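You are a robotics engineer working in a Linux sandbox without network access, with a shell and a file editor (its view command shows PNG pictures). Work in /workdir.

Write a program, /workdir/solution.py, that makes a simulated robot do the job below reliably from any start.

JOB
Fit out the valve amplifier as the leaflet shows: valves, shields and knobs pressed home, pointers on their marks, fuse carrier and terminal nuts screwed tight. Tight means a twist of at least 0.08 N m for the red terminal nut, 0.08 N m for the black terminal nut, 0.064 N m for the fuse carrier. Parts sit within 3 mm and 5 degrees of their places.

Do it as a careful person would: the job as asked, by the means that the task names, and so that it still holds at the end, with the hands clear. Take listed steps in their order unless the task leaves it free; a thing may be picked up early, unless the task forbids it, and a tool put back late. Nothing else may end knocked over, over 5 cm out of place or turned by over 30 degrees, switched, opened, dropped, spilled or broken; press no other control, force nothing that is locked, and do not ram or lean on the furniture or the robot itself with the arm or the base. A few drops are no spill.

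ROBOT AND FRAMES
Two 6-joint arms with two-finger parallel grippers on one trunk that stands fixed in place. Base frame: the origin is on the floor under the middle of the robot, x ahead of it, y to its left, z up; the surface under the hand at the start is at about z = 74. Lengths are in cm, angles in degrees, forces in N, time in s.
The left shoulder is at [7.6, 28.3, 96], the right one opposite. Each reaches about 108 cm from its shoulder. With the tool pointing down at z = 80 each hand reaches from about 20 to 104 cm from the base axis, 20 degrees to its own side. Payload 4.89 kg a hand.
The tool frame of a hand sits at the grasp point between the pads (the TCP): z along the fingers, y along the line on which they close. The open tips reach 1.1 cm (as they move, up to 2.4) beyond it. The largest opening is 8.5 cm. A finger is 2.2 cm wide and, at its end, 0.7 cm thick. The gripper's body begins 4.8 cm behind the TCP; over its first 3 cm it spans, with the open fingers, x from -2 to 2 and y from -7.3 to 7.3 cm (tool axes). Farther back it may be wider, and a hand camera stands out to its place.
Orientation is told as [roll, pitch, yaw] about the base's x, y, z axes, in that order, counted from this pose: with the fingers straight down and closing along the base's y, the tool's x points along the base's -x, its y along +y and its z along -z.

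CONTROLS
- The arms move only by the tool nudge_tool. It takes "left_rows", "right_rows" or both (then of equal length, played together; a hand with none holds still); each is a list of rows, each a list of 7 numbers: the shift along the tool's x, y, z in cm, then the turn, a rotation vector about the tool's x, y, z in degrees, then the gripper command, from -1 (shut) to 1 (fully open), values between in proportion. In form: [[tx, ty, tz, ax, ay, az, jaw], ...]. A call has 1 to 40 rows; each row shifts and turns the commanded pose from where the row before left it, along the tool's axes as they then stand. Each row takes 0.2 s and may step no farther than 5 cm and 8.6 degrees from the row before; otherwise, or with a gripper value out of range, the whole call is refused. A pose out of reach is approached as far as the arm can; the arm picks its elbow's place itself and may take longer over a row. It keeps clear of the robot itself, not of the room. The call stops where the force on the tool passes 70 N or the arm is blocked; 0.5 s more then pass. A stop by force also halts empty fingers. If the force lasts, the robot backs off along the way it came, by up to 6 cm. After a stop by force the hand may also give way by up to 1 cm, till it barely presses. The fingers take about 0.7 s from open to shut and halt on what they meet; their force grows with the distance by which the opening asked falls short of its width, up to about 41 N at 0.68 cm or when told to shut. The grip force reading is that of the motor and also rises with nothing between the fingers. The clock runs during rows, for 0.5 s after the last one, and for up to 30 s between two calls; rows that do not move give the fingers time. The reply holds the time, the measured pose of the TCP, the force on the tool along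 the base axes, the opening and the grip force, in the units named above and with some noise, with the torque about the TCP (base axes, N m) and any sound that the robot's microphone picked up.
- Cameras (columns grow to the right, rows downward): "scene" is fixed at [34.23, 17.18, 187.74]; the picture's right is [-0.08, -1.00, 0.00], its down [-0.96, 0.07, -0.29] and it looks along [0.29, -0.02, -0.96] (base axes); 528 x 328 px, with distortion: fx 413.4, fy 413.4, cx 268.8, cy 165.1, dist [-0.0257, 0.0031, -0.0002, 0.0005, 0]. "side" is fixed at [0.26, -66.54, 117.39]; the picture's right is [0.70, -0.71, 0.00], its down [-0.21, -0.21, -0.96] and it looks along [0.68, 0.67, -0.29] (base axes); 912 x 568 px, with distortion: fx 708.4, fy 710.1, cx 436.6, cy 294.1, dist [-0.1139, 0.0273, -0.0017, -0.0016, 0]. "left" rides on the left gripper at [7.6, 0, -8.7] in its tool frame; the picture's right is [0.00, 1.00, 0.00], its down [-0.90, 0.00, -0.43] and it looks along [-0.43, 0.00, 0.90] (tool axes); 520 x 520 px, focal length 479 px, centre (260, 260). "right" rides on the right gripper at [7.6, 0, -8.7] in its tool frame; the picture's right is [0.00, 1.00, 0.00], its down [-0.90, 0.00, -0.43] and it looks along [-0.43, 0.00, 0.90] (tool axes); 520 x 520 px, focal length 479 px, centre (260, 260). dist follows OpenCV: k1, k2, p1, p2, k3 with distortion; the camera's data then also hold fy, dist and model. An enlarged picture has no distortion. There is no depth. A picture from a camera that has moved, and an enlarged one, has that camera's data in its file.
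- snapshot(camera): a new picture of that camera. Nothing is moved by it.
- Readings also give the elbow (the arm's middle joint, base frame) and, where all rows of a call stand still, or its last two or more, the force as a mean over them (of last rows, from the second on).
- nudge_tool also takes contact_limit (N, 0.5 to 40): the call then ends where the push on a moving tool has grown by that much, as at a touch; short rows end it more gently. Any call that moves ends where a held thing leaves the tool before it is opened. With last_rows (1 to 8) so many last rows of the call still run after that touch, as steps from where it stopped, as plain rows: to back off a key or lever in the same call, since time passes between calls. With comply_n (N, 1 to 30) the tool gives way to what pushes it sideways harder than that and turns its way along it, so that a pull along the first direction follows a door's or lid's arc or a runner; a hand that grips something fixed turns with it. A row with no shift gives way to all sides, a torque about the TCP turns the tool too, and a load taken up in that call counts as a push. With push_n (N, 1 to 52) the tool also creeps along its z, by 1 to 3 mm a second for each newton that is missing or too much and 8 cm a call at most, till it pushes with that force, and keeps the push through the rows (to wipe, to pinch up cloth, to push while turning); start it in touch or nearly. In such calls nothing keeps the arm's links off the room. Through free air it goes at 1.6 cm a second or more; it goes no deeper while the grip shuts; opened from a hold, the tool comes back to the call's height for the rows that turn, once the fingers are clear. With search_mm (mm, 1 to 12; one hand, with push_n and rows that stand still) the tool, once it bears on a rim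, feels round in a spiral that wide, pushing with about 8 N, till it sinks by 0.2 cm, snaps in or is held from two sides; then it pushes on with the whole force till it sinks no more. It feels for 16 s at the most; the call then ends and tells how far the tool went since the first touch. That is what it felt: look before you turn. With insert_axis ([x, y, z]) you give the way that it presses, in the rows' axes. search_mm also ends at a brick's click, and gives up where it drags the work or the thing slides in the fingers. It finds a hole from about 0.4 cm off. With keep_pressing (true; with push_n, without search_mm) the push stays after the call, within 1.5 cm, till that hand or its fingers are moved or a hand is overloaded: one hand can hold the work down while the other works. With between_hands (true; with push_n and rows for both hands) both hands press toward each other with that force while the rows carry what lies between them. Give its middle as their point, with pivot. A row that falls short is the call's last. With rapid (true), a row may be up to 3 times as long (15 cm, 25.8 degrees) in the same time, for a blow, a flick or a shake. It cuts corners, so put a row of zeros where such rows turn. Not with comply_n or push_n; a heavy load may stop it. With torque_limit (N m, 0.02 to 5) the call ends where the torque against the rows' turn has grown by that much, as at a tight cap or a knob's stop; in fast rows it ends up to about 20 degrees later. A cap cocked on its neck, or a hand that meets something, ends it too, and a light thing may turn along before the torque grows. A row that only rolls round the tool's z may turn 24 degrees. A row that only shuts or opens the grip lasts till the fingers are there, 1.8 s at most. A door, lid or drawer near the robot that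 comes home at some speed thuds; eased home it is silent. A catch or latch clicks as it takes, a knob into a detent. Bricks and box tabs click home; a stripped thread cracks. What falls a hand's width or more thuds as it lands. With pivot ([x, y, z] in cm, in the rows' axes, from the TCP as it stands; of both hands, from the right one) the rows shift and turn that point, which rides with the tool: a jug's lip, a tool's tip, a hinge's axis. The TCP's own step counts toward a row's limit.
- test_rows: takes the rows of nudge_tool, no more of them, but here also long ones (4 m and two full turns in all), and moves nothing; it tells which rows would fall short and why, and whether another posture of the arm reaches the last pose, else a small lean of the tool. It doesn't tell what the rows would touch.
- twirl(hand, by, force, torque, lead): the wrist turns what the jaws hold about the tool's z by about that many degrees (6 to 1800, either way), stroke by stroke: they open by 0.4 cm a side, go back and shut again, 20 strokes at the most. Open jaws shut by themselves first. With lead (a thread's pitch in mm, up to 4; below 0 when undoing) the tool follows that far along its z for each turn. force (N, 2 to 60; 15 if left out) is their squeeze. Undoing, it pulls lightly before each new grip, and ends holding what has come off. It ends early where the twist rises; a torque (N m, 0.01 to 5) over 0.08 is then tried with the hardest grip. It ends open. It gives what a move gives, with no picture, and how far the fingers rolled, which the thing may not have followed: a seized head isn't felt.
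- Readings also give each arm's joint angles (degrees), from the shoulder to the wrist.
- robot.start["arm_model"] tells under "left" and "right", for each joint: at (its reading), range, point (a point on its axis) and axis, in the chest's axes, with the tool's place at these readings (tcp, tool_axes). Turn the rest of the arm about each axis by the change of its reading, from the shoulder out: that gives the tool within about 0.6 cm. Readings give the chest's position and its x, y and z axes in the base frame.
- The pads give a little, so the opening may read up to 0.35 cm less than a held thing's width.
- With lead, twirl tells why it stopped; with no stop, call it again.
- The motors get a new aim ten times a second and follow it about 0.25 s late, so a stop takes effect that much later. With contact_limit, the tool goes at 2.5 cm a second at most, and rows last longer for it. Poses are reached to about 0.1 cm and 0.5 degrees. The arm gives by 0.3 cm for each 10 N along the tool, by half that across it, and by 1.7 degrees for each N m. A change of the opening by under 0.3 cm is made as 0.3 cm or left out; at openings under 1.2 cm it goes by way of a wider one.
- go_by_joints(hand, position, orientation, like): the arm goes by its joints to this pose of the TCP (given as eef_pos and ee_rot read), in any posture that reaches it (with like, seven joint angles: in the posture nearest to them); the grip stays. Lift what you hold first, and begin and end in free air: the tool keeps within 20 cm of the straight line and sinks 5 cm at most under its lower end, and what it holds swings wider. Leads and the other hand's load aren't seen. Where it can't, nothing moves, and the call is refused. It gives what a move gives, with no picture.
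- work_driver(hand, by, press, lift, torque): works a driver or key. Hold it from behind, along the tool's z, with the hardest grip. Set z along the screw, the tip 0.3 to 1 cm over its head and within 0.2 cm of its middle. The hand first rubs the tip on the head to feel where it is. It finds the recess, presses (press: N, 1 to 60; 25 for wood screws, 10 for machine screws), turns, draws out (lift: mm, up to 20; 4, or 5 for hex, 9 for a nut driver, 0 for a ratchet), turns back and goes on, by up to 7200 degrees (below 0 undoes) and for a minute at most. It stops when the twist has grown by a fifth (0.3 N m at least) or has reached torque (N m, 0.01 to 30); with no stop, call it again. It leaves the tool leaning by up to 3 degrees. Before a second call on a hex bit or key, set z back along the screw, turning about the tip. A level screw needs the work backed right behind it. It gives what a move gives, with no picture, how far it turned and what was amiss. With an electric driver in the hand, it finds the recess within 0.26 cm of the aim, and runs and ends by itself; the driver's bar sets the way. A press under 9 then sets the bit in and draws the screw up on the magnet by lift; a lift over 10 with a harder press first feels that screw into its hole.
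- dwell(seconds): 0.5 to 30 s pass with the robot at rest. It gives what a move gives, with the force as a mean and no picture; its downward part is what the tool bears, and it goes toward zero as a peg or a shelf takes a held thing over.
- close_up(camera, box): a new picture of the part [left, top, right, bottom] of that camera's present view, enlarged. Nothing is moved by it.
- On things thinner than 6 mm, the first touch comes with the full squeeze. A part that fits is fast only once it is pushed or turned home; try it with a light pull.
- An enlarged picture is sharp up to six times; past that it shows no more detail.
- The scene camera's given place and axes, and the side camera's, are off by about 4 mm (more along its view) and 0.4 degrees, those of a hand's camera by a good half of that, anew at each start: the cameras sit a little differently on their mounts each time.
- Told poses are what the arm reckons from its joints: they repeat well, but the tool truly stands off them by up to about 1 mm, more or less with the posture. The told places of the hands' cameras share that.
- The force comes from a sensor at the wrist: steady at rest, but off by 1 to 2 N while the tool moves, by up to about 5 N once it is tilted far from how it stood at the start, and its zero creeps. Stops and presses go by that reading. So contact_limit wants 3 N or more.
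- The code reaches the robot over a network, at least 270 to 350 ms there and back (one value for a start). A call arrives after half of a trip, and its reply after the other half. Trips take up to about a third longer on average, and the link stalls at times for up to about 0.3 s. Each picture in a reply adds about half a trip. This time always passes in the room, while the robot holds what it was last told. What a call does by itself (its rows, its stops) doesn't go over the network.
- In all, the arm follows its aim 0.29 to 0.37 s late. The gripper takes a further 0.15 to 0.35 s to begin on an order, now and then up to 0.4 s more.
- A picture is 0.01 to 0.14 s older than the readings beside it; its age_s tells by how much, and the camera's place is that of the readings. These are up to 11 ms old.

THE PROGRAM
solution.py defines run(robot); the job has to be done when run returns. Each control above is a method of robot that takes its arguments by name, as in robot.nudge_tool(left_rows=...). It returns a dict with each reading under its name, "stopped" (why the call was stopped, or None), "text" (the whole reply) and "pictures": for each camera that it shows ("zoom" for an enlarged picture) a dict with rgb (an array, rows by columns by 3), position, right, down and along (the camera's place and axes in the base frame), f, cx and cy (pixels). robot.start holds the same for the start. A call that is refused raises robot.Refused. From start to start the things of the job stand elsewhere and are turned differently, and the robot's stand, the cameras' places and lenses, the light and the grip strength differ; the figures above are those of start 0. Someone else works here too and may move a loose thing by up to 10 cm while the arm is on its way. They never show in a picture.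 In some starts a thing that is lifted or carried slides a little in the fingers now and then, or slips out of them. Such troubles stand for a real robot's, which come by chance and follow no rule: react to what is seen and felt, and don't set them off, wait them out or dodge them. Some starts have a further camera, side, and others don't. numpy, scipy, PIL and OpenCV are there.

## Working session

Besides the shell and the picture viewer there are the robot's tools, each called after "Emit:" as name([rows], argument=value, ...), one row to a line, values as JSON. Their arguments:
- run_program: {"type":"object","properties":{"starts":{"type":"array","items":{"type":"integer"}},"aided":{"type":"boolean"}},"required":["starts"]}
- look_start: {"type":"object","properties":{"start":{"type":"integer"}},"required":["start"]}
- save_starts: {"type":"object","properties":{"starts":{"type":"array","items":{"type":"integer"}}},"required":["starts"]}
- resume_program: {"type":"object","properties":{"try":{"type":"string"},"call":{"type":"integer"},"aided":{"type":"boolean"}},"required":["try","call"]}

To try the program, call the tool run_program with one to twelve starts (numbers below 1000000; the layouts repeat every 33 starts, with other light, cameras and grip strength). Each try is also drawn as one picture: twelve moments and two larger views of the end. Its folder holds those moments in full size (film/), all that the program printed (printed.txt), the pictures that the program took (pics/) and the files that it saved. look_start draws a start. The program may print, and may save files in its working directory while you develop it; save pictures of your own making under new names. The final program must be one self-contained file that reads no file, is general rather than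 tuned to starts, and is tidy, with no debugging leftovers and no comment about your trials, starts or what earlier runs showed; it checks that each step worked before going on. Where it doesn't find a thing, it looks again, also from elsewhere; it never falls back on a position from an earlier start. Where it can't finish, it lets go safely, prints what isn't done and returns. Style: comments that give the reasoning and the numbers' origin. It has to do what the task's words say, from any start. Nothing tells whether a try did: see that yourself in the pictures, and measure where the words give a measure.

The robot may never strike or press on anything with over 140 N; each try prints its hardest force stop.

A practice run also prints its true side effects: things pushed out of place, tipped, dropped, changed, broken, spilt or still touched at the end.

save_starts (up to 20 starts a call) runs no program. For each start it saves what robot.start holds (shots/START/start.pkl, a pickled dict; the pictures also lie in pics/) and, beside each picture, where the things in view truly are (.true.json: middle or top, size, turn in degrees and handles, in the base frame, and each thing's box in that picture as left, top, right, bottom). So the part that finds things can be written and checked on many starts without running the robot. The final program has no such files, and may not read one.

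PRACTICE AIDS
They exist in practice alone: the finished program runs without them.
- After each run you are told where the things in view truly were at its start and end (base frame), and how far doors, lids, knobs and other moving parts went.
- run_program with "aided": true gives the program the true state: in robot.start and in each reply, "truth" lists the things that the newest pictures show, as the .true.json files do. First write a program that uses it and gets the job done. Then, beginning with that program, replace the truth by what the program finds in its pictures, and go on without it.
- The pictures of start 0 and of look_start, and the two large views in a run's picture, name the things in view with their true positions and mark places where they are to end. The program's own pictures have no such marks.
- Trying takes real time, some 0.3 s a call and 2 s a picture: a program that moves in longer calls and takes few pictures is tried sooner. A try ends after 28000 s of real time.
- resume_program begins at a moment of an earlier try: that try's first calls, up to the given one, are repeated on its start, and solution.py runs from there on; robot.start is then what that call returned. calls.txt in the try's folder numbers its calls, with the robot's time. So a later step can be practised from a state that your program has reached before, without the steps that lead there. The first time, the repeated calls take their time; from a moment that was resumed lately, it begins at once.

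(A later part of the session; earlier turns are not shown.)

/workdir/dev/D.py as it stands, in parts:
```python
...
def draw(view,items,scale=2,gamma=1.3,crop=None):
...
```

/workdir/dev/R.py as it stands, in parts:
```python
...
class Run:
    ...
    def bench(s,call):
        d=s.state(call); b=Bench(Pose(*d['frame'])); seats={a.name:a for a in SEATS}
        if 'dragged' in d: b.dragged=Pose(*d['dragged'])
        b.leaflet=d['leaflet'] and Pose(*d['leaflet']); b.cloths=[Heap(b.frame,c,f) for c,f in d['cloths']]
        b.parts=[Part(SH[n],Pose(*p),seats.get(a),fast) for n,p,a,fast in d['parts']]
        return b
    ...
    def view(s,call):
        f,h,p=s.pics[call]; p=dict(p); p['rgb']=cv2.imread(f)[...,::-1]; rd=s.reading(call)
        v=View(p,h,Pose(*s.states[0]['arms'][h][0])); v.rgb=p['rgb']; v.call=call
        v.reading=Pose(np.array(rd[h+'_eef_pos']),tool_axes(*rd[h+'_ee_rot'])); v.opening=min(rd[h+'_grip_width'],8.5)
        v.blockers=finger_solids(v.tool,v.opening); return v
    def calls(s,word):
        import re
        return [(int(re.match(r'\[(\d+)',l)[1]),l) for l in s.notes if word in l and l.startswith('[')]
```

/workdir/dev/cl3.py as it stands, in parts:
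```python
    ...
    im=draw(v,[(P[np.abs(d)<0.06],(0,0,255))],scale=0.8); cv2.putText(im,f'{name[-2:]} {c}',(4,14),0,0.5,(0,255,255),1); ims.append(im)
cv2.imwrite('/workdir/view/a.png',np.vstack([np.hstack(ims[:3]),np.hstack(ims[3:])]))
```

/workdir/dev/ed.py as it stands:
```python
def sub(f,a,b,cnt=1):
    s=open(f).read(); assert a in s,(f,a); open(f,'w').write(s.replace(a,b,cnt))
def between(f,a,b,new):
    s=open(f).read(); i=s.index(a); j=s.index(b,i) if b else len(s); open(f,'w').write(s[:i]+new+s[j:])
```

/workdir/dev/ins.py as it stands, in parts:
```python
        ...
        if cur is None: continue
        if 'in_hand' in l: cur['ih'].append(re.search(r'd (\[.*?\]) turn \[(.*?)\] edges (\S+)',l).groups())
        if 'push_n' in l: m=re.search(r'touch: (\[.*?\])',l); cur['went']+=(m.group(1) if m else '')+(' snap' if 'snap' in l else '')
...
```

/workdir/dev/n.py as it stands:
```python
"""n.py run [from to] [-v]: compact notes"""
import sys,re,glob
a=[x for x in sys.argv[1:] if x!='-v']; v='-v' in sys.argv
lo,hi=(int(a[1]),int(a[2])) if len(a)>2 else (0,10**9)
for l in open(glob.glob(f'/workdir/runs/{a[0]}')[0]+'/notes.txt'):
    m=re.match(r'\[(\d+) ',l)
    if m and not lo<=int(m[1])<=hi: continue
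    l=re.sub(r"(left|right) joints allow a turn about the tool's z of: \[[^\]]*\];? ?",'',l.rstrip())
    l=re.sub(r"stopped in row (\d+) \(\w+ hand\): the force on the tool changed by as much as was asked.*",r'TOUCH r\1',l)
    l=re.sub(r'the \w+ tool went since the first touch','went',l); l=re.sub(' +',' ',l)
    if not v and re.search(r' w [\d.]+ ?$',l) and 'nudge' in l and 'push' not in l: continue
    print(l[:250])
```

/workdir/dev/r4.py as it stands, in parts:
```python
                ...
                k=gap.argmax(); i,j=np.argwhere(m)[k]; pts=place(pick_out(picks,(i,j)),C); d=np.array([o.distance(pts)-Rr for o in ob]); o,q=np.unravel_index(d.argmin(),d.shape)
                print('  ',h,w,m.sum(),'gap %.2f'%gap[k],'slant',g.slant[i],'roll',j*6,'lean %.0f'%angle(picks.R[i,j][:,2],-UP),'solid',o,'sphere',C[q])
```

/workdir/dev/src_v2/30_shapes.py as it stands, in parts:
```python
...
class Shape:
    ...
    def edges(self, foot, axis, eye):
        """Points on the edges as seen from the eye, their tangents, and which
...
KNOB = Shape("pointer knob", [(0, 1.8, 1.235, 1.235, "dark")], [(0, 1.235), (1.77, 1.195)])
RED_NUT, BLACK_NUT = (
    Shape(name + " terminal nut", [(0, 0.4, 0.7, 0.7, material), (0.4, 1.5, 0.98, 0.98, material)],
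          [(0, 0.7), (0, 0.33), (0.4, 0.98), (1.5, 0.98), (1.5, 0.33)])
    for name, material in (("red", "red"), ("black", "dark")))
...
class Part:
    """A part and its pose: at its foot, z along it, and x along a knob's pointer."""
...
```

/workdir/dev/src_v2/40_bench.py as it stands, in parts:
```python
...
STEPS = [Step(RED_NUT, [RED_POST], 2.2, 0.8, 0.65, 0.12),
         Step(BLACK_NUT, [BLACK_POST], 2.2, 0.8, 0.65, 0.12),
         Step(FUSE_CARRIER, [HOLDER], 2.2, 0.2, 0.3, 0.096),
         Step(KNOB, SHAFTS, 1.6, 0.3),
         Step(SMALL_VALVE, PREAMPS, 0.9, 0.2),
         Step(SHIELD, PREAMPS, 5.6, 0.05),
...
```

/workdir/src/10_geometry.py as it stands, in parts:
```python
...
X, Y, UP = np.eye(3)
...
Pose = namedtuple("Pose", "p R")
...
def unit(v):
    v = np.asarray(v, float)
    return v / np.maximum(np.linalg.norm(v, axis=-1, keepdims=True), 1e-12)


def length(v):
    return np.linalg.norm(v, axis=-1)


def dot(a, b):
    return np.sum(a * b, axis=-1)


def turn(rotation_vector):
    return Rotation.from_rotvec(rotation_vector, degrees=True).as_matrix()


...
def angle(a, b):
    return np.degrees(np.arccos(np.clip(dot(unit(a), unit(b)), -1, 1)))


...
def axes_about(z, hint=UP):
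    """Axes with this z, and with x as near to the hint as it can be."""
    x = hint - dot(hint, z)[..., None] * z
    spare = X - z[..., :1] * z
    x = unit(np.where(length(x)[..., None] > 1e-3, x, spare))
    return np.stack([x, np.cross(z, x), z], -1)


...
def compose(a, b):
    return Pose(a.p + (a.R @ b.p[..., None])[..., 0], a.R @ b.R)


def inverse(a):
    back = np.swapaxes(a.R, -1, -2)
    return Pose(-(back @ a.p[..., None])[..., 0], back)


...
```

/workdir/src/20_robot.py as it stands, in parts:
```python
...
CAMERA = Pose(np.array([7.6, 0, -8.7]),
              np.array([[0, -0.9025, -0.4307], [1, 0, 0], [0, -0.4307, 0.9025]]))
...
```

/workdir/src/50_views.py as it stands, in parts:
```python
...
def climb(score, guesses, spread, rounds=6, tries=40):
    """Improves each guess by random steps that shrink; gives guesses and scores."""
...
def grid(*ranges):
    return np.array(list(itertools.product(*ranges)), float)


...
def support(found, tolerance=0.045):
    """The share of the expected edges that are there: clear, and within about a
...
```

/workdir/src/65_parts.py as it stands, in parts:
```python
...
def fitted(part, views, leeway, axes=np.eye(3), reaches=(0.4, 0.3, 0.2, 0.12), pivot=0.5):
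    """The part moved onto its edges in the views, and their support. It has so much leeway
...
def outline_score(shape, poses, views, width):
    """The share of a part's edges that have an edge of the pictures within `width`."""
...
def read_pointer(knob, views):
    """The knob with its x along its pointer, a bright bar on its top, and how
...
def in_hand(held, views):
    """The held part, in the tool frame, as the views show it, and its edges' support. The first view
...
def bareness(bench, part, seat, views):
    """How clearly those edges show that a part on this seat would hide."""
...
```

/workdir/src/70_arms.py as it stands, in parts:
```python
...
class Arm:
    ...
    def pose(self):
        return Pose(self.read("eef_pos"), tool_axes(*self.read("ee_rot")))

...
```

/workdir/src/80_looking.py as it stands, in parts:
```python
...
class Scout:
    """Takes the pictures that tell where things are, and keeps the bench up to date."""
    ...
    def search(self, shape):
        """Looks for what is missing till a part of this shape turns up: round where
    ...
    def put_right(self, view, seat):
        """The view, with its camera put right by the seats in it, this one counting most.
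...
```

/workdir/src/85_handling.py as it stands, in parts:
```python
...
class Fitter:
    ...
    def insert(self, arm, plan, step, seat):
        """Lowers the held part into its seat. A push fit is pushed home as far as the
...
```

```bash
cd /workdir && python dev/n.py 015_start34 55 125 | cut -c1-210 | head -60; grep -h "in_hand" runs/015_*/notes.txt | python -c "
import sys,re,numpy as np
d=[np.linalg.norm(np.array(re.search(r' d \[(.*?)\]',l)[1].split(),float)) for l in sys.stdin]
print(len(d),np.percentile(d,[50,75,90,95]))"
```

```text
[55 t136] . nudge r [89.77 -1.49 83.74] F [-2.1 -0.1 0.2] w 1.83 TOUCH r13
[56 t146] . nudge r {'push_n': 7} [89.87 -2.07 82.36] F [-2.5 -0.9 0.4] w 1.83 went: [0.11, -0.56, -1.37]; stopped in row 8 (right hand): it sank and bears again, or is held from two sides; the commanded pose i
[59 t151] on_seat(1) None
[62 t163] on_seat(2) None
[64 t167] on_seat(3) None
[70 t177] find_parts 1 of 1 red terminal nut [89.94 -1.73 80.91] ax[-0.03 -1. 0.05]
[75 t196] measured(2) 0.70 red terminal nut [89.77 -1.54 80.94] ax[-0.01 -1. -0.02] moved 0.25 mark 0.50
[75 t196] plan right slant 45 lean 46 cost 1.3 w 1.96/3.06 straight True
[77 t200] confirm [ 0.02 -0.07 0. ] 0.5 merit 0.52
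[79 t206] take w 1.83 off -0.03 -0.00
[83 t216] in_hand foot [-0.12 -0.01 3.01] d [-0.27 -0.01 0.55] turn [-0.2 5.8 0.2] edges 0.76
[85 t218] in_hand foot [-0.14 0. 3.04] d [-0.02 0.01 0.02] turn [-0.1 0. 0.1] edges 0.77
[86 t222] . nudge r [89.84 -1.47 83.84] F [-2.7 -0.6 0.1] w 1.83 TOUCH r13
[87 t232] . nudge r {'push_n': 7} [89.76 -2.09 82.43] F [-2. -0.6 0.4] w 1.83 went: [-0.08, -0.61, -1.41]; stopped in row 8 (right hand): it sank and bears again, or is held from two sides; the commanded pose i
[90 t236] on_seat(1) None
[93 t248] on_seat(2) None
[95 t252] on_seat(3) None
[101 t262] find_parts 1 of 1 red terminal nut [89.7 -1.66 80.88] ax[ 0.03 -1. 0.02]
[106 t281] measured(2) 0.70 red terminal nut [89.55 -1.53 80.95] ax[-0.01 -1. -0.01] moved 0.21 mark 0.50
[106 t281] plan right slant 45 lean 46 cost 1.3 w 1.96/3.06 straight True
[108 t285] confirm [ 0.02 -0.05 -0. ] 0.7 merit 0.50
[110 t292] take w 1.83 off 0.04 0.01
[114 t301] in_hand foot [-0.31 -0.03 3.27] d [-0.41 -0.03 0.78] turn [-0.1 5.8 0.1] edges 0.74
[116 t304] in_hand foot [-0.31 -0.02 3.28] d [-0. 0.01 0. ] turn [-0.1 0.1 0.1] edges 0.73
[117 t308] . nudge r [89.82 -1.79 83.82] F [-2.2 -0.7 0. ] w 1.83 TOUCH r13
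[118 t316] . nudge r {'push_n': 7} [89.68 -2.18 82.41] F [-2.4 -0.7 0.5] w 1.83 went: [-0.16, -0.39, -1.4]; stopped in row 8 (right hand): it sank and bears again, or is held from two sides; the commanded pose 
[121 t320] on_seat(1) None
[124 t332] on_seat(2) None
282 [0.06082207 0.10630146 0.25370459 0.50653735]
```

```bash
cd /workdir/dev && cat > fi.py <<'EOF'
from R import *
import re
TODO=[(st,se) for st in STEPS for se in st.seats]
ims=[]
for name,c in [('015_start34',83),('015_start34',114)]:
    r=Run(name); v=r.view(c); l=[l for c0,l in r.calls('in_hand') if c0==c][0]
    foot=np.array(re.search(r'foot \[(.*?)\]',l)[1].split(),float); d=np.array(re.search(r' d \[(.*?)\]',l)[1].split(),float); t=np.array(re.search(r'turn \[(.*?)\]',l)[1].split(),float)
    R0=turn((180+45)*Y)
    for f,R in ((foot-d,R0),(foot,turn(t)@R0)):
        p=Part(RED_NUT,compose(v.tool,Pose(f,R))); pts,_,seen=RED_NUT.edges(p.pose.p,p.axis,v.camera.p)
        ims.append(draw(v,[(pts[seen],(0,255,0))],scale=3,crop=(p.middle,4.5)))
cv2.imwrite('/workdir/view/a.png',np.vstack([np.hstack(ims[:2]),np.hstack(ims[2:])]))
EOF
python fi.py; cd ..; for f in runs/015_*; do grep -h -B0 -E "in_hand|^\[[0-9]+ t[0-9]+\] ==" $f/notes.txt | python -c "
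import sys,re,numpy as np
for l in sys.stdin:
    if '==' in l: h=l.split('==')[1].split('->')[0].strip(); continue
    d=np.array(re.search(r' d \[(.*?)\]',l)[1].split(),float)
    if np.linalg.norm(d)>0.2: print('$f'[-2:],l.split()[0],h,d,re.search(r'turn .*',l)[0])
"; done
```

```text
Traceback (most recent call last):
  File "<string>", line 5, in <module>
    d=np.array(re.search(r' d \[(.*?)\]',l)[1].split(),float)
               ~~~~~~~~~~~~~~~~~~~~~~~~~~~~^^^
TypeError: 'NoneType' object is not subscriptable
Traceback (most recent call last):
  File "<string>", line 5, in <module>
    d=np.array(re.search(r' d \[(.*?)\]',l)[1].split(),float)
               ~~~~~~~~~~~~~~~~~~~~~~~~~~~~^^^
TypeError: 'NoneType' object is not subscriptable
Traceback (most recent call last):
  File "<string>", line 5, in <module>
    d=np.array(re.search(r' d \[(.*?)\]',l)[1].split(),float)
               ~~~~~~~~~~~~~~~~~~~~~~~~~~~~^^^
TypeError: 'NoneType' object is not subscriptable
Traceback (most recent call last):
  File "<string>", line 5, in <module>
    d=np.array(re.search(r' d \[(.*?)\]',l)[1].split(),float)
               ~~~~~~~~~~~~~~~~~~~~~~~~~~~~^^^
TypeError: 'NoneType' object is not subscriptable
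Traceback (most recent call last):
  File "<string>", line 5, in <module>
    d=np.array(re.search(r' d \[(.*?)\]',l)[1].split(),float)
               ~~~~~~~~~~~~~~~~~~~~~~~~~~~~^^^
TypeError: 'NoneType' object is not subscriptable
Traceback (most recent call last):
  File "<string>", line 5, in <module>
    d=np.array(re.search(r' d \[(.*?)\]',l)[1].split(),float)
               ~~~~~~~~~~~~~~~~~~~~~~~~~~~~^^^
TypeError: 'NoneType' object is not subscriptable
Traceback (most recent call last):
  File "<string>", line 5, in <module>
    d=np.array(re.search(r' d \[(.*?)\]',l)[1].split(),float)
               ~~~~~~~~~~~~~~~~~~~~~~~~~~~~^^^
TypeError: 'NoneType' object is not subscriptable
Traceback (most recent call last):
  File "<string>", line 5, in <module>
    d=np.array(re.search(r' d \[(.*?)\]',l)[1].split(),float)
               ~~~~~~~~~~~~~~~~~~~~~~~~~~~~^^^
TypeError: 'NoneType' object is not subscriptable
Traceback (most recent call last):
  File "<string>", line 5, in <module>
    d=np.array(re.search(r' d \[(.*?)\]',l)[1].split(),float)
               ~~~~~~~~~~~~~~~~~~~~~~~~~~~~^^^
TypeError: 'NoneType' object is not subscriptable
Traceback (most recent call last):
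  File "<string>", line 5, in <module>
    d=np.array(re.search(r' d \[(.*?)\]',l)[1].split(),float)
               ~~~~~~~~~~~~~~~~~~~~~~~~~~~~^^^
TypeError: 'NoneType' object is not subscriptable
Traceback (most recent call last):
  File "<string>", line 5, in <module>
    d=np.array(re.search(r' d \[(.*?)\]',l)[1].split(),float)
               ~~~~~~~~~~~~~~~~~~~~~~~~~~~~^^^
TypeError: 'NoneType' object is not subscriptable
Traceback (most recent call last):
  File "<string>", line 5, in <module>
    d=np.array(re.search(r' d \[(.*?)\]',l)[1].split(),float)
               ~~~~~~~~~~~~~~~~~~~~~~~~~~~~^^^
TypeError: 'NoneType' object is not subscriptable
```

View /workdir/view/a.png

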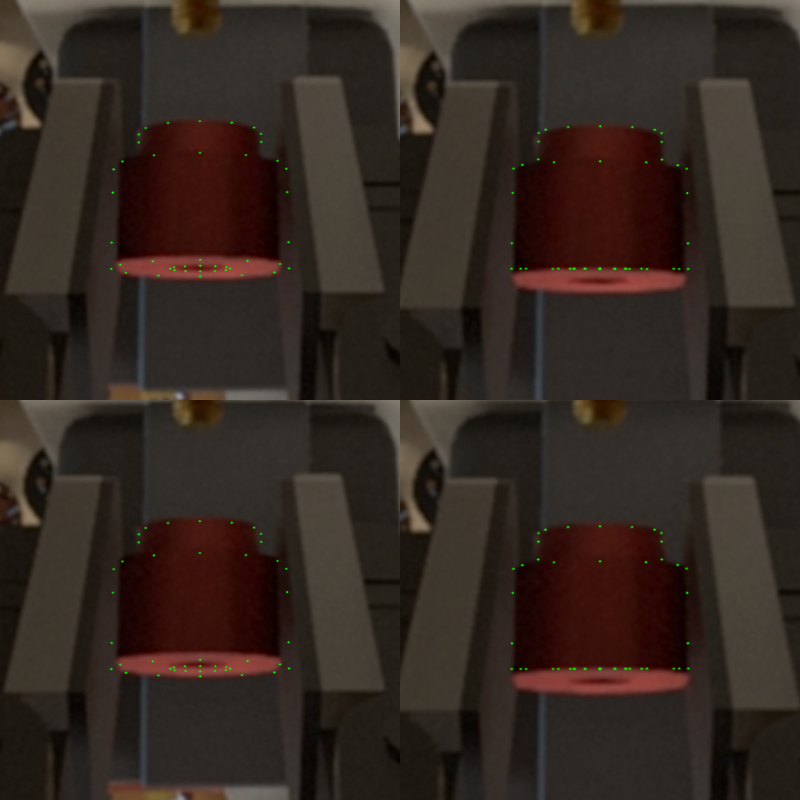

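```bash
cd /workdir; cat > dev/ih.py <<'EOF'
import sys,re,glob,numpy as np
for f in sorted(glob.glob('/workdir/runs/'+sys.argv[1]+'/notes.txt')):
    for l in open(f):
        if '] ==' in l: h=l.split('==')[1].split('->')[0].strip(); continue
        if 'take w' in l: w=l.split()[4]; first=True
        if ' plan ' in l: pl=' '.join(l.split()[3:8])
        m=re.search(r'in_hand.* d \[(.*?)\]',l)
        if m:
            d=np.array(m[1].split(),float)
            if (first and 'nut' in h and len(sys.argv)>2) or (len(sys.argv)==2 and np.linalg.norm(d)>0.2): print(f.split('/')[-2][-2:],l.split()[0],h[:14],pl,'w',w,d,re.search(r'turn .*',l)[0])
            first=False
EOF
python dev/ih.py '015_*' nut | awk '!/^34/ || NR<3'; echo; python dev/ih.py '015_*' | grep -v nut
```

```text
34 [52 0 red terminal right slant 45 lean 46 w 1.83 [-0.27 -0.04  0.5 ] turn [-0.1  5.3  0.1] edges 0.77
34 [83 0 red terminal right slant 45 lean 46 w 1.83 [-0.27 -0.01  0.55] turn [-0.2  5.8  0.2] edges 0.76
36 [51 0 red terminal left slant 0 lean 0 w 1.95 [-0.04 -0.03  0.04] turn [ 0.  -0.4  0. ] edges 0.79
36 [70 1 black termin left slant 0 lean 0 w 2.01 [-0.2  -0.02  0.24] turn [-0.  -1.7 -0. ] edges 0.81
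37 [51 0 red terminal left slant 0 lean 0 w 1.85 [ 0.   -0.01  0.05] turn [ 0.1 -0.6  0. ] edges 0.86
37 [70 1 black termin left slant 45 lean 44 w 1.85 [-0.4  -0.02  0.64] turn [-0.1  5.6  0.1] edges 0.82
37 [115 1 black termin left slant 45 lean 45 w 1.85 [-0.35 -0.04  0.61] turn [-0.1  5.8  0.1] edges 0.84
37 [145 1 black termin right slant 60 lean 29 w 1.85 [-0.06 -0.01  0.07] turn [-0.1 -3.3  0.2] edges 0.80
38 [50 0 red terminal right slant 0 lean 0 w 1.95 [-0.03 -0.01  0.04] turn [ 0.1 -0.9  0. ] edges 0.79
38 [71 1 black termin right slant 0 lean 0 w 2.00 [-0.   -0.01  0.09] turn [ 0.1  1.2 -0. ] edges 0.78
39 [52 0 red terminal right slant 0 lean 0 w 1.87 [0.01 0.01 0.04] turn [ 0.1 -0.6  0. ] edges 0.74
39 [73 1 black termin right slant 0 lean 0 w 1.85 [-0.09  0.03 -0.02] turn [-0.  -0.7 -0. ] edges 0.78
42 [52 0 red terminal right slant 0 lean 0 w 1.95 [-0.04 -0.    0.01] turn [ 0.2 -0.4  0. ] edges 0.83
42 [74 1 black termin right slant 0 lean 0 w 1.92 [-0.03  0.02 -0.01] turn [-0.  -1.1 -0. ] edges 0.80
43 [51 0 red terminal left slant 0 lean 0 w 1.91 [-0.02 -0.02 -0.01] turn [ 0.  -0.7  0. ] edges 0.81
43 [70 1 black termin left slant 0 lean 0 w 1.91 [-0.05  0.    0.05] turn [-0.2  0.1 -0. ] edges 0.85
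48 [52 0 red terminal right slant 0 lean 0 w 2.02 [-0.05  0.    0.02] turn [ 0.1 -0.5  0. ] edges 0.76
48 [73 1 black termin right slant 0 lean 0 w 2.02 [-0.12  0.02  0.02] turn [ 0.1 -1.8  0. ] edges 0.82
49 [52 0 red terminal right slant 0 lean 0 w 1.99 [ 0.01 -0.01  0.03] turn [-0.  -0.4 -0. ] edges 0.80
49 [73 1 black termin right slant 0 lean 0 w 1.96 [-0.   -0.01  0.04] turn [ 0.  -0.2  0. ] edges 0.83
51 [52 0 red terminal right slant 0 lean 0 w 1.91 [-0.03  0.01  0.02] turn [-0.  -0.3  0. ] edges 0.80
51 [73 1 black termin right slant 0 lean 0 w 2.01 [-0.03  0.02  0.04] turn [-0.1 -0.7 -0. ] edges 0.83
52 [52 0 red terminal right slant 0 lean 0 w 1.96 [0.01 0.01 0.06] turn [ 0.  -0.6 -0. ] edges 0.84
52 [73 1 black termin right slant 0 lean 0 w 1.92 [-0.03  0.01  0.02] turn [-0.  -0.9 -0. ] edges 0.80
64 [52 0 red terminal right slant 0 lean 0 w 1.96 [-0.06 -0.01  0.03] turn [-0.   0.6  0. ] edges 0.90
64 [73 1 black termin right slant 0 lean 0 w 1.92 [-0.04 -0.01  0.03] turn [-0.1  0.1  0. ] edges 0.82

34 [52 0 red terminal right slant 45 lean 46 w 1.83 [-0.27 -0.04  0.5 ] turn [-0.1  5.3  0.1] edges 0.77
34 [83 0 red terminal right slant 45 lean 46 w 1.83 [-0.27 -0.01  0.55] turn [-0.2  5.8  0.2] edges 0.76
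34 [114 0 red terminal right slant 45 lean 46 w 1.83 [-0.41 -0.03  0.78] turn [-0.1  5.8  0.1] edges 0.74
34 [145 0 red terminal right slant 45 lean 45 w 1.83 [-0.3  -0.03  0.63] turn [-0.1  6.   0.1] edges 0.77
34 [176 0 red terminal right slant 45 lean 45 w 1.83 [-0.15 -0.06  0.39] turn [-0.1  6.1  0.1] edges 0.79
34 [207 0 red terminal right slant 45 lean 46 w 1.83 [-0.2  -0.06  0.51] turn [-0.1  6.2  0.1] edges 0.77
34 [238 0 red terminal right slant 45 lean 46 w 1.83 [-0.35 -0.03  0.69] turn [-0.1  5.6  0.1] edges 0.76
34 [724 4 pointer knob left slant 0 lean 0 w 2.49 [ 0.36 -0.08  1.33] turn [ -24.9    4.7 -150.8] edges 0.79
34 [726 4 pointer knob left slant 0 lean 0 w 2.49 [-0.81  0.01 -0.19] turn [ 40.1  -0.7 141.3] edges 0.66
34 [728 4 pointer knob left slant 0 lean 0 w 2.49 [0.45 0.07 0.68] turn [ 51.5   3.2 156.1] edges 0.69
36 [70 1 black termin left slant 0 lean 0 w 2.01 [-0.2  -0.02  0.24] turn [-0.  -1.7 -0. ] edges 0.81
36 [165 5 pointer knob left slant 0 lean 0 w 2.48 [-0.17 -0.03  0.35] turn [ 0.   0.2 -0.7] edges 0.92
37 [70 1 black termin left slant 45 lean 44 w 1.85 [-0.4  -0.02  0.64] turn [-0.1  5.6  0.1] edges 0.82
37 [115 1 black termin left slant 45 lean 45 w 1.85 [-0.35 -0.04  0.61] turn [-0.1  5.8  0.1] edges 0.84
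37 [253 5 pointer knob left slant 0 lean 0 w 2.45 [-0.11 -0.    0.23] turn [-0.1  1.   0.7] edges 0.88
38 [132 3 pointer knob right slant 0 lean 0 w 2.48 [-0.13 -0.02  0.31] turn [ 0.   0.9 -0.7] edges 0.87
38 [239 8 valve shield right slant 30 lean 60 w 2.73 [-0.3  -0.03  0.54] turn [ 0.3 -1.6 -0.2] edges 0.77
39 [246 8 valve shield left slant 30 lean 60 w 2.71 [-0.16 -0.    0.33] turn [-0.1  0.6  0. ] edges 0.86
42 [176 4 pointer knob left slant 0 lean 0 w 2.45 [-0.1  -0.02  0.22] turn [-0.   0.6  0.3] edges 0.90
43 [106 2 fuse carrier left slant 60 lean 30 w 1.72 [-0.33 -0.01  0.39] turn [ 0.1 -2.4 -0.2] edges 0.72
43 [135 3 pointer knob left slant 0 lean 8 w 2.57 [-0.02 -0.13 -0.22] turn [  0.3 -17.5  -2.1] edges 0.86
43 [137 3 pointer knob left slant 0 lean 8 w 2.57 [-0.14  0.02  0.25] turn [ 0.2 -9.4 -0.5] edges 0.96
43 [170 3 pointer knob left slant 0 lean 0 w 2.44 [-0.02  0.    0.32] turn [-0.   2.5  1.4] edges 0.83
48 [125 3 pointer knob right slant 0 lean 0 w 2.48 [-0.17 -0.    0.31] turn [-0.  -0.8 -1. ] edges 0.85
48 [354 13 power valve right slant 60 lean 31 w 3.24 [-0.22  0.01  0.28] turn [-0.2 -3.4  0.3] edges 0.70
48 [444 14 power valve right slant 45 lean 46 w 2.81 [ 0.15  0.04 -0.18] turn [-0.2  2.2  0.2] edges 0.60
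49 [313 11 power valve left slant 45 lean 40 w 2.88 [ 0.13  0.01 -0.17] turn [ 0.1  2.4 -0.1] edges 0.65
49 [364 13 power valve right slant 60 lean 33 w 2.88 [ 0.06  0.01 -0.2 ] turn [-0.2  1.3  0.3] edges 0.67
51 [191 6 small valve left slant 45 lean 46 w 2.08 [-0.18 -0.01  0.11] turn [ 0.1 -2.5 -0.1] edges 0.59
52 [118 3 pointer knob right slant 0 lean 0 w 2.48 [-0.08  0.01  0.26] turn [-0.1  0.4  0.5] edges 0.86
52 [329 13 power valve right slant 60 lean 31 w 3.23 [-0.22 -0.01  0.16] turn [ 0.3 -2.3 -0.5] edges 0.78
64 [118 3 pointer knob right slant 0 lean 0 w 2.48 [ 0.41  0.04 -0.67] turn [0.2 0.4 0.2] edges 0.87
64 [157 5 pointer knob left slant 0 lean 0 w 2.45 [-0.1   0.02  0.24] turn [ 0.  -0.3  0.1] edges 0.90
64 [377 10 rectifier v left slant 60 lean 29 w 3.32 [0.25 0.02 0.67] turn [-0.1 -3.   0.1] edges 0.70
```

```bash
cd /workdir && cat > /tmp/e3.py <<'EOF'
import sys; sys.path.insert(0,'/workdir/dev')
from ed import *
P='/workdir/src/65_parts.py'
between(P,"def in_hand(held, views):","def bareness(",'''def in_hand(held, views):
    """The held part, in the tool frame, as the views show it, and its edges' support. The first
    view is its own hand's. The pads keep it in their middle plane, but in that it may have slid,
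    and turned about the grip. In one view its distance shows only by its size, which is too unsure
    (a nut is an octagon, 1.85 to 2 cm across): then it is taken to slide only along itself."""
    shape, tool, stereo = held.shape, views[0].tool, len(views) > 1
    own, sight = (np.column_stack([np.cross(Y, a), Y, a]) for a in (held.axis, unit((held.middle - CAMERA.p) * (X + UP))))
    share = np.clip(dot(1.2 * UP - held.pose.p, held.axis) / shape.length, 0, 1)
    grip = held.pose.p + share * (held.top - held.pose.p)

    def posed(slides):
        turned = turn(slides[:, 2:] * Y)
        return compose(tool, compose(Pose(slides[:, :2] @ own.T[::2] + grip - turned @ grip, turned), held.pose))

    def score(slides):
        return outline_score(shape, posed(slides), views, 0.12) - 0.03 * length(slides * [1, 1, 0.1])

    steps = np.linspace(-1.5, 1.5, 11)
    slides = grid(steps if stereo else [0], steps, np.linspace(-24, 24, 9))
    slides, _ = climb(score, slides[np.argsort(-score(slides))[:4]], (0.15 * stereo, 0.15, 3), rounds=4, tries=20)
    # The part counts as where it was gripped, within a millimetre, unless another
    # place suits clearly better.
    part, edges = fitted(Part(shape, compose(tool, held.pose)), views,
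                         [0.1, 0.08, 0.1 if stereo else 0.03, 0.01, 0.04, 0.01], tool.R @ sight, (0.2, 0.15, 0.1), share)
    edges += 0.05
    for pose in zip(*posed(slides)):
        other, its_edges = fitted(Part(shape, Pose(*pose)), views,
                                  [0.3 if stereo else 0.03, 0.08, 0.3, 0.01, 0.15, 0.01], tool.R @ own, (0.2, 0.15, 0.1), share)
        if its_edges > edges:
            part, edges = other, its_edges
    if shape is KNOB:
        part = read_pointer(part, views[:1])[0]
    return Part(shape, compose(inverse(tool), part.pose)), edges


''')
EOF
python /tmp/e3.py; cd dev; cat > ih2.py <<'EOF'
from R import *
import re
TODO=[(st,se) for st in STEPS for se in st.seats]
res={}
for name in sys.argv[1:]:
    r=Run(name); heads=r.calls('== '); takes=[c for c,l in r.calls('take w')]; seen=set()
    for c,l in r.calls('in_hand'):
        k=len([1 for c0,_ in heads if c0<c])-1; step,seat=TODO[k]; t=max(a for a in takes if a<c)
        if t in seen or (name.endswith('34') and c>260): continue
        seen.add(t)
        foot=np.array(re.search(r'foot \[(.*?)\]',l)[1].split(),float); d=np.array(re.search(r' d \[(.*?)\]',l)[1].split(),float)
        b=r.bench(c-1); v=r.view(c); sc=Scout(None,b,{}); sc.casts=r.states[0]['casts']
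        held=Part(step.shape,Pose(foot-d,axes_about(unit(v.tool.R[2]*[1,0,1]),v.tool.R[0])))
        class A: pass
        a=A(); a.held=held; a.load=lambda:Part(step.shape,compose(v.tool,held.pose)); sc.arms={'a':a}
        v=sc.put_right(v,seat); p,e=in_hand(held,[v]); dd=v.tool.R@(p.pose.p-held.pose.p); tilt=angle(p.axis,held.axis)
        res.setdefault(step.shape.name,[]).append((length(dd[:2]),e))
        if max(length(dd),length(p.top-held.top))>0.2 or length(d)>0.3: print(name[-2:],c,step.shape.name[:12],'lean %.0f'%angle(v.tool.R[:,2],-UP),'old',v.tool.R@d,'new',dd,'tilt %.1f edges %.2f'%(tilt,e))
for k,v in res.items(): print(k,len(v),np.percentile([a[0] for a in v],[50,90,100]),np.percentile([a[1] for a in v],[0,10,50]))
EOF
python ih2.py 015_start34 015_start36 015_start37 015_start38 015_start39 015_start42 015_start43 015_start48 015_start49 015_start64 015_start52
```

```text
34 52 red terminal lean 45 old [ 0.04  0.54 -0.16] new [0.04 0.05 0.02] tilt 2.7 edges 0.70
34 83 red terminal lean 45 old [ 0.01  0.58 -0.2 ] new [0.04 0.04 0.  ] tilt 2.0 edges 0.68
34 114 red terminal lean 45 old [ 0.04  0.84 -0.27] new [-0.03  0.03 -0.03] tilt 2.0 edges 0.74
34 145 red terminal lean 45 old [ 0.03  0.66 -0.24] new [ 0.01  0.03 -0.02] tilt 1.5 edges 0.72
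34 176 red terminal lean 45 old [ 0.06  0.38 -0.17] new [ 0.08  0.04 -0.  ] tilt 1.8 edges 0.77
34 207 red terminal lean 45 old [ 0.06  0.5  -0.22] new [ 0.05  0.03 -0.03] tilt 1.5 edges 0.73
34 238 red terminal lean 45 old [ 0.03  0.74 -0.24] new [ 0.    0.04 -0.02] tilt 2.0 edges 0.71
36 70 black termin lean 0 old [ 0.2  -0.02 -0.24] new [ 0.02 -0.04 -0.01] tilt 1.0 edges 0.82
36 128 pointer knob lean 0 old [-0.01  0.03 -0.01] new [-0.69  0.28 -1.05] tilt 28.6 edges 0.95
36 165 pointer knob lean 0 old [-0.15 -0.08 -0.35] new [-0.13 -0.07 -0.2 ] tilt 4.9 edges 0.89
36 224 valve shield lean 45 old [ 0.01  0.04 -0.16] new [-0.13  0.12 -0.15] tilt 2.0 edges 0.83
37 70 black termin lean 45 old [ 0.63 -0.38 -0.17] new [-0.12 -0.   -0.08] tilt 5.2 edges 0.75
37 115 black termin lean 45 old [ 0.54 -0.42 -0.19] new [-0.14 -0.01 -0.11] tilt 6.2 edges 0.71
38 132 pointer knob lean 0 old [-0.13 -0.02 -0.31] new [ 0.01  0.01 -0.02] tilt 0.1 edges 0.83
38 239 valve shield lean 30 old [ 0.03  0.53 -0.32] new [ 0.03  0.02 -0.02] tilt 0.5 edges 0.70
38 354 power valve lean 30 old [-0.03 -0.07  0.1 ] new [ 0.03 -0.06  0.15] tilt 1.6 edges 0.58
39 143 pointer knob lean 0 old [ 0.   -0.02 -0.05] new [-0.1  -0.06 -0.2 ] tilt 3.9 edges 0.81
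39 161 pointer knob lean 0 old [-0.01  0.01 -0.03] new [-0.11  0.02 -0.17] tilt 3.8 edges 0.89
39 246 valve shield lean 30 old [ 0.  -0.3 -0.2] new [-0.02 -0.01  0.01] tilt 0.1 edges 0.82
43 106 fuse carrier lean 60 old [ 0.12 -0.49  0.09] new [ 0.02 -0.11  0.04] tilt 2.3 edges 0.74
43 257 small valve lean 0 old [-0.13 -0.    0.05] new [-0.11  0.05  0.2 ] tilt 2.0 edges 0.65
43 440 power valve lean 45 old [-0.1   0.03  0.03] new [-0.16  0.02  0.05] tilt 2.5 edges 0.73
48 125 pointer knob lean 0 old [-0.11  0.12 -0.31] new [ 0.    0.01 -0.01] tilt 0.2 edges 0.82
48 162 pointer knob lean 0 old [ 0.    0.04 -0.04] new [-0.23  0.06 -0.33] tilt 8.3 edges 0.86
48 354 power valve lean 60 old [-0.01  0.35  0.05] new [-0.01  0.02 -0.05] tilt 0.7 edges 0.71
49 313 power valve lean 45 old [-0.21  0.01  0.03] new [-0.24  0.    0.03] tilt 2.6 edges 0.73
64 118 pointer knob lean 0 old [-0.24  0.33  0.67] new [-0.03  0.02 -0.02] tilt 0.4 edges 0.87
64 377 rectifier va lean 60 old [ 0.31  0.33 -0.55] new [ 0.3   0.33 -0.56] tilt 2.6 edges 0.70
red terminal nut 17 [0.03 0.06 0.08] [0.68 0.71 0.81]
black terminal nut 12 [0.05 0.11 0.14] [0.71 0.76 0.85]
fuse carrier 9 [0.09 0.11 0.13] [0.66 0.66 0.77]
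pointer knob 31 [0.02 0.12 0.75] [0.66 0.82 0.88]
small valve 20 [0.09 0.12 0.14] [0.64 0.66 0.71]
valve shield 20 [0.05 0.08 0.18] [0.7  0.75 0.81]
rectifier valve 11 [0.03 0.18 0.45] [0.69 0.7  0.74]
power valve 40 [0.08 0.16 0.24] [0.58 0.64 0.7 ]
```

```bash
cd /workdir && python - <<'EOF'
import sys; sys.path.insert(0,'/workdir/dev')
from ed import *
P='/workdir/src/65_parts.py'
sub(P,'''    edges += 0.05
    for pose in zip(*posed(slides)):''','''    to_beat = edges + 0.15
    for pose in zip(*posed(slides)):''')
sub(P,'''        if its_edges > edges:
            part, edges = other, its_edges
''','''        if its_edges > to_beat:
            part, edges, to_beat = other, its_edges, its_edges
''')
EOF
cd dev; sed -i 's/ or length(d)>0.3//' ih2.py; python ih2.py 015_start34 015_start36 015_start37 015_start38 015_start39 015_start42 015_start43 015_start48 015_start49 015_start64 015_start52
```

```text
36 224 valve shield lean 45 old [ 0.01  0.04 -0.16] new [-0.13  0.12 -0.15] tilt 2.0 edges 0.78
38 354 power valve lean 30 old [-0.03 -0.07  0.1 ] new [ 0.03 -0.06  0.15] tilt 1.6 edges 0.53
43 440 power valve lean 45 old [-0.1   0.03  0.03] new [-0.16  0.02  0.05] tilt 2.5 edges 0.68
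49 313 power valve lean 45 old [-0.21  0.01  0.03] new [-0.24  0.    0.03] tilt 2.6 edges 0.68
64 377 rectifier va lean 60 old [ 0.31  0.33 -0.55] new [ 0.3   0.33 -0.56] tilt 2.6 edges 0.70
red terminal nut 17 [0.03 0.06 0.08] [0.63 0.66 0.76]
black terminal nut 12 [0.05 0.11 0.14] [0.7  0.71 0.8 ]
fuse carrier 9 [0.09 0.11 0.13] [0.55 0.6  0.72]
pointer knob 31 [0.02 0.04 0.1 ] [0.6  0.76 0.82]
small valve 20 [0.08 0.11 0.12] [0.58 0.61 0.66]
valve shield 20 [0.05 0.08 0.18] [0.65 0.68 0.76]
rectifier valve 11 [0.03 0.18 0.45] [0.64 0.65 0.69]
power valve 40 [0.08 0.16 0.24] [0.53 0.59 0.65]
```

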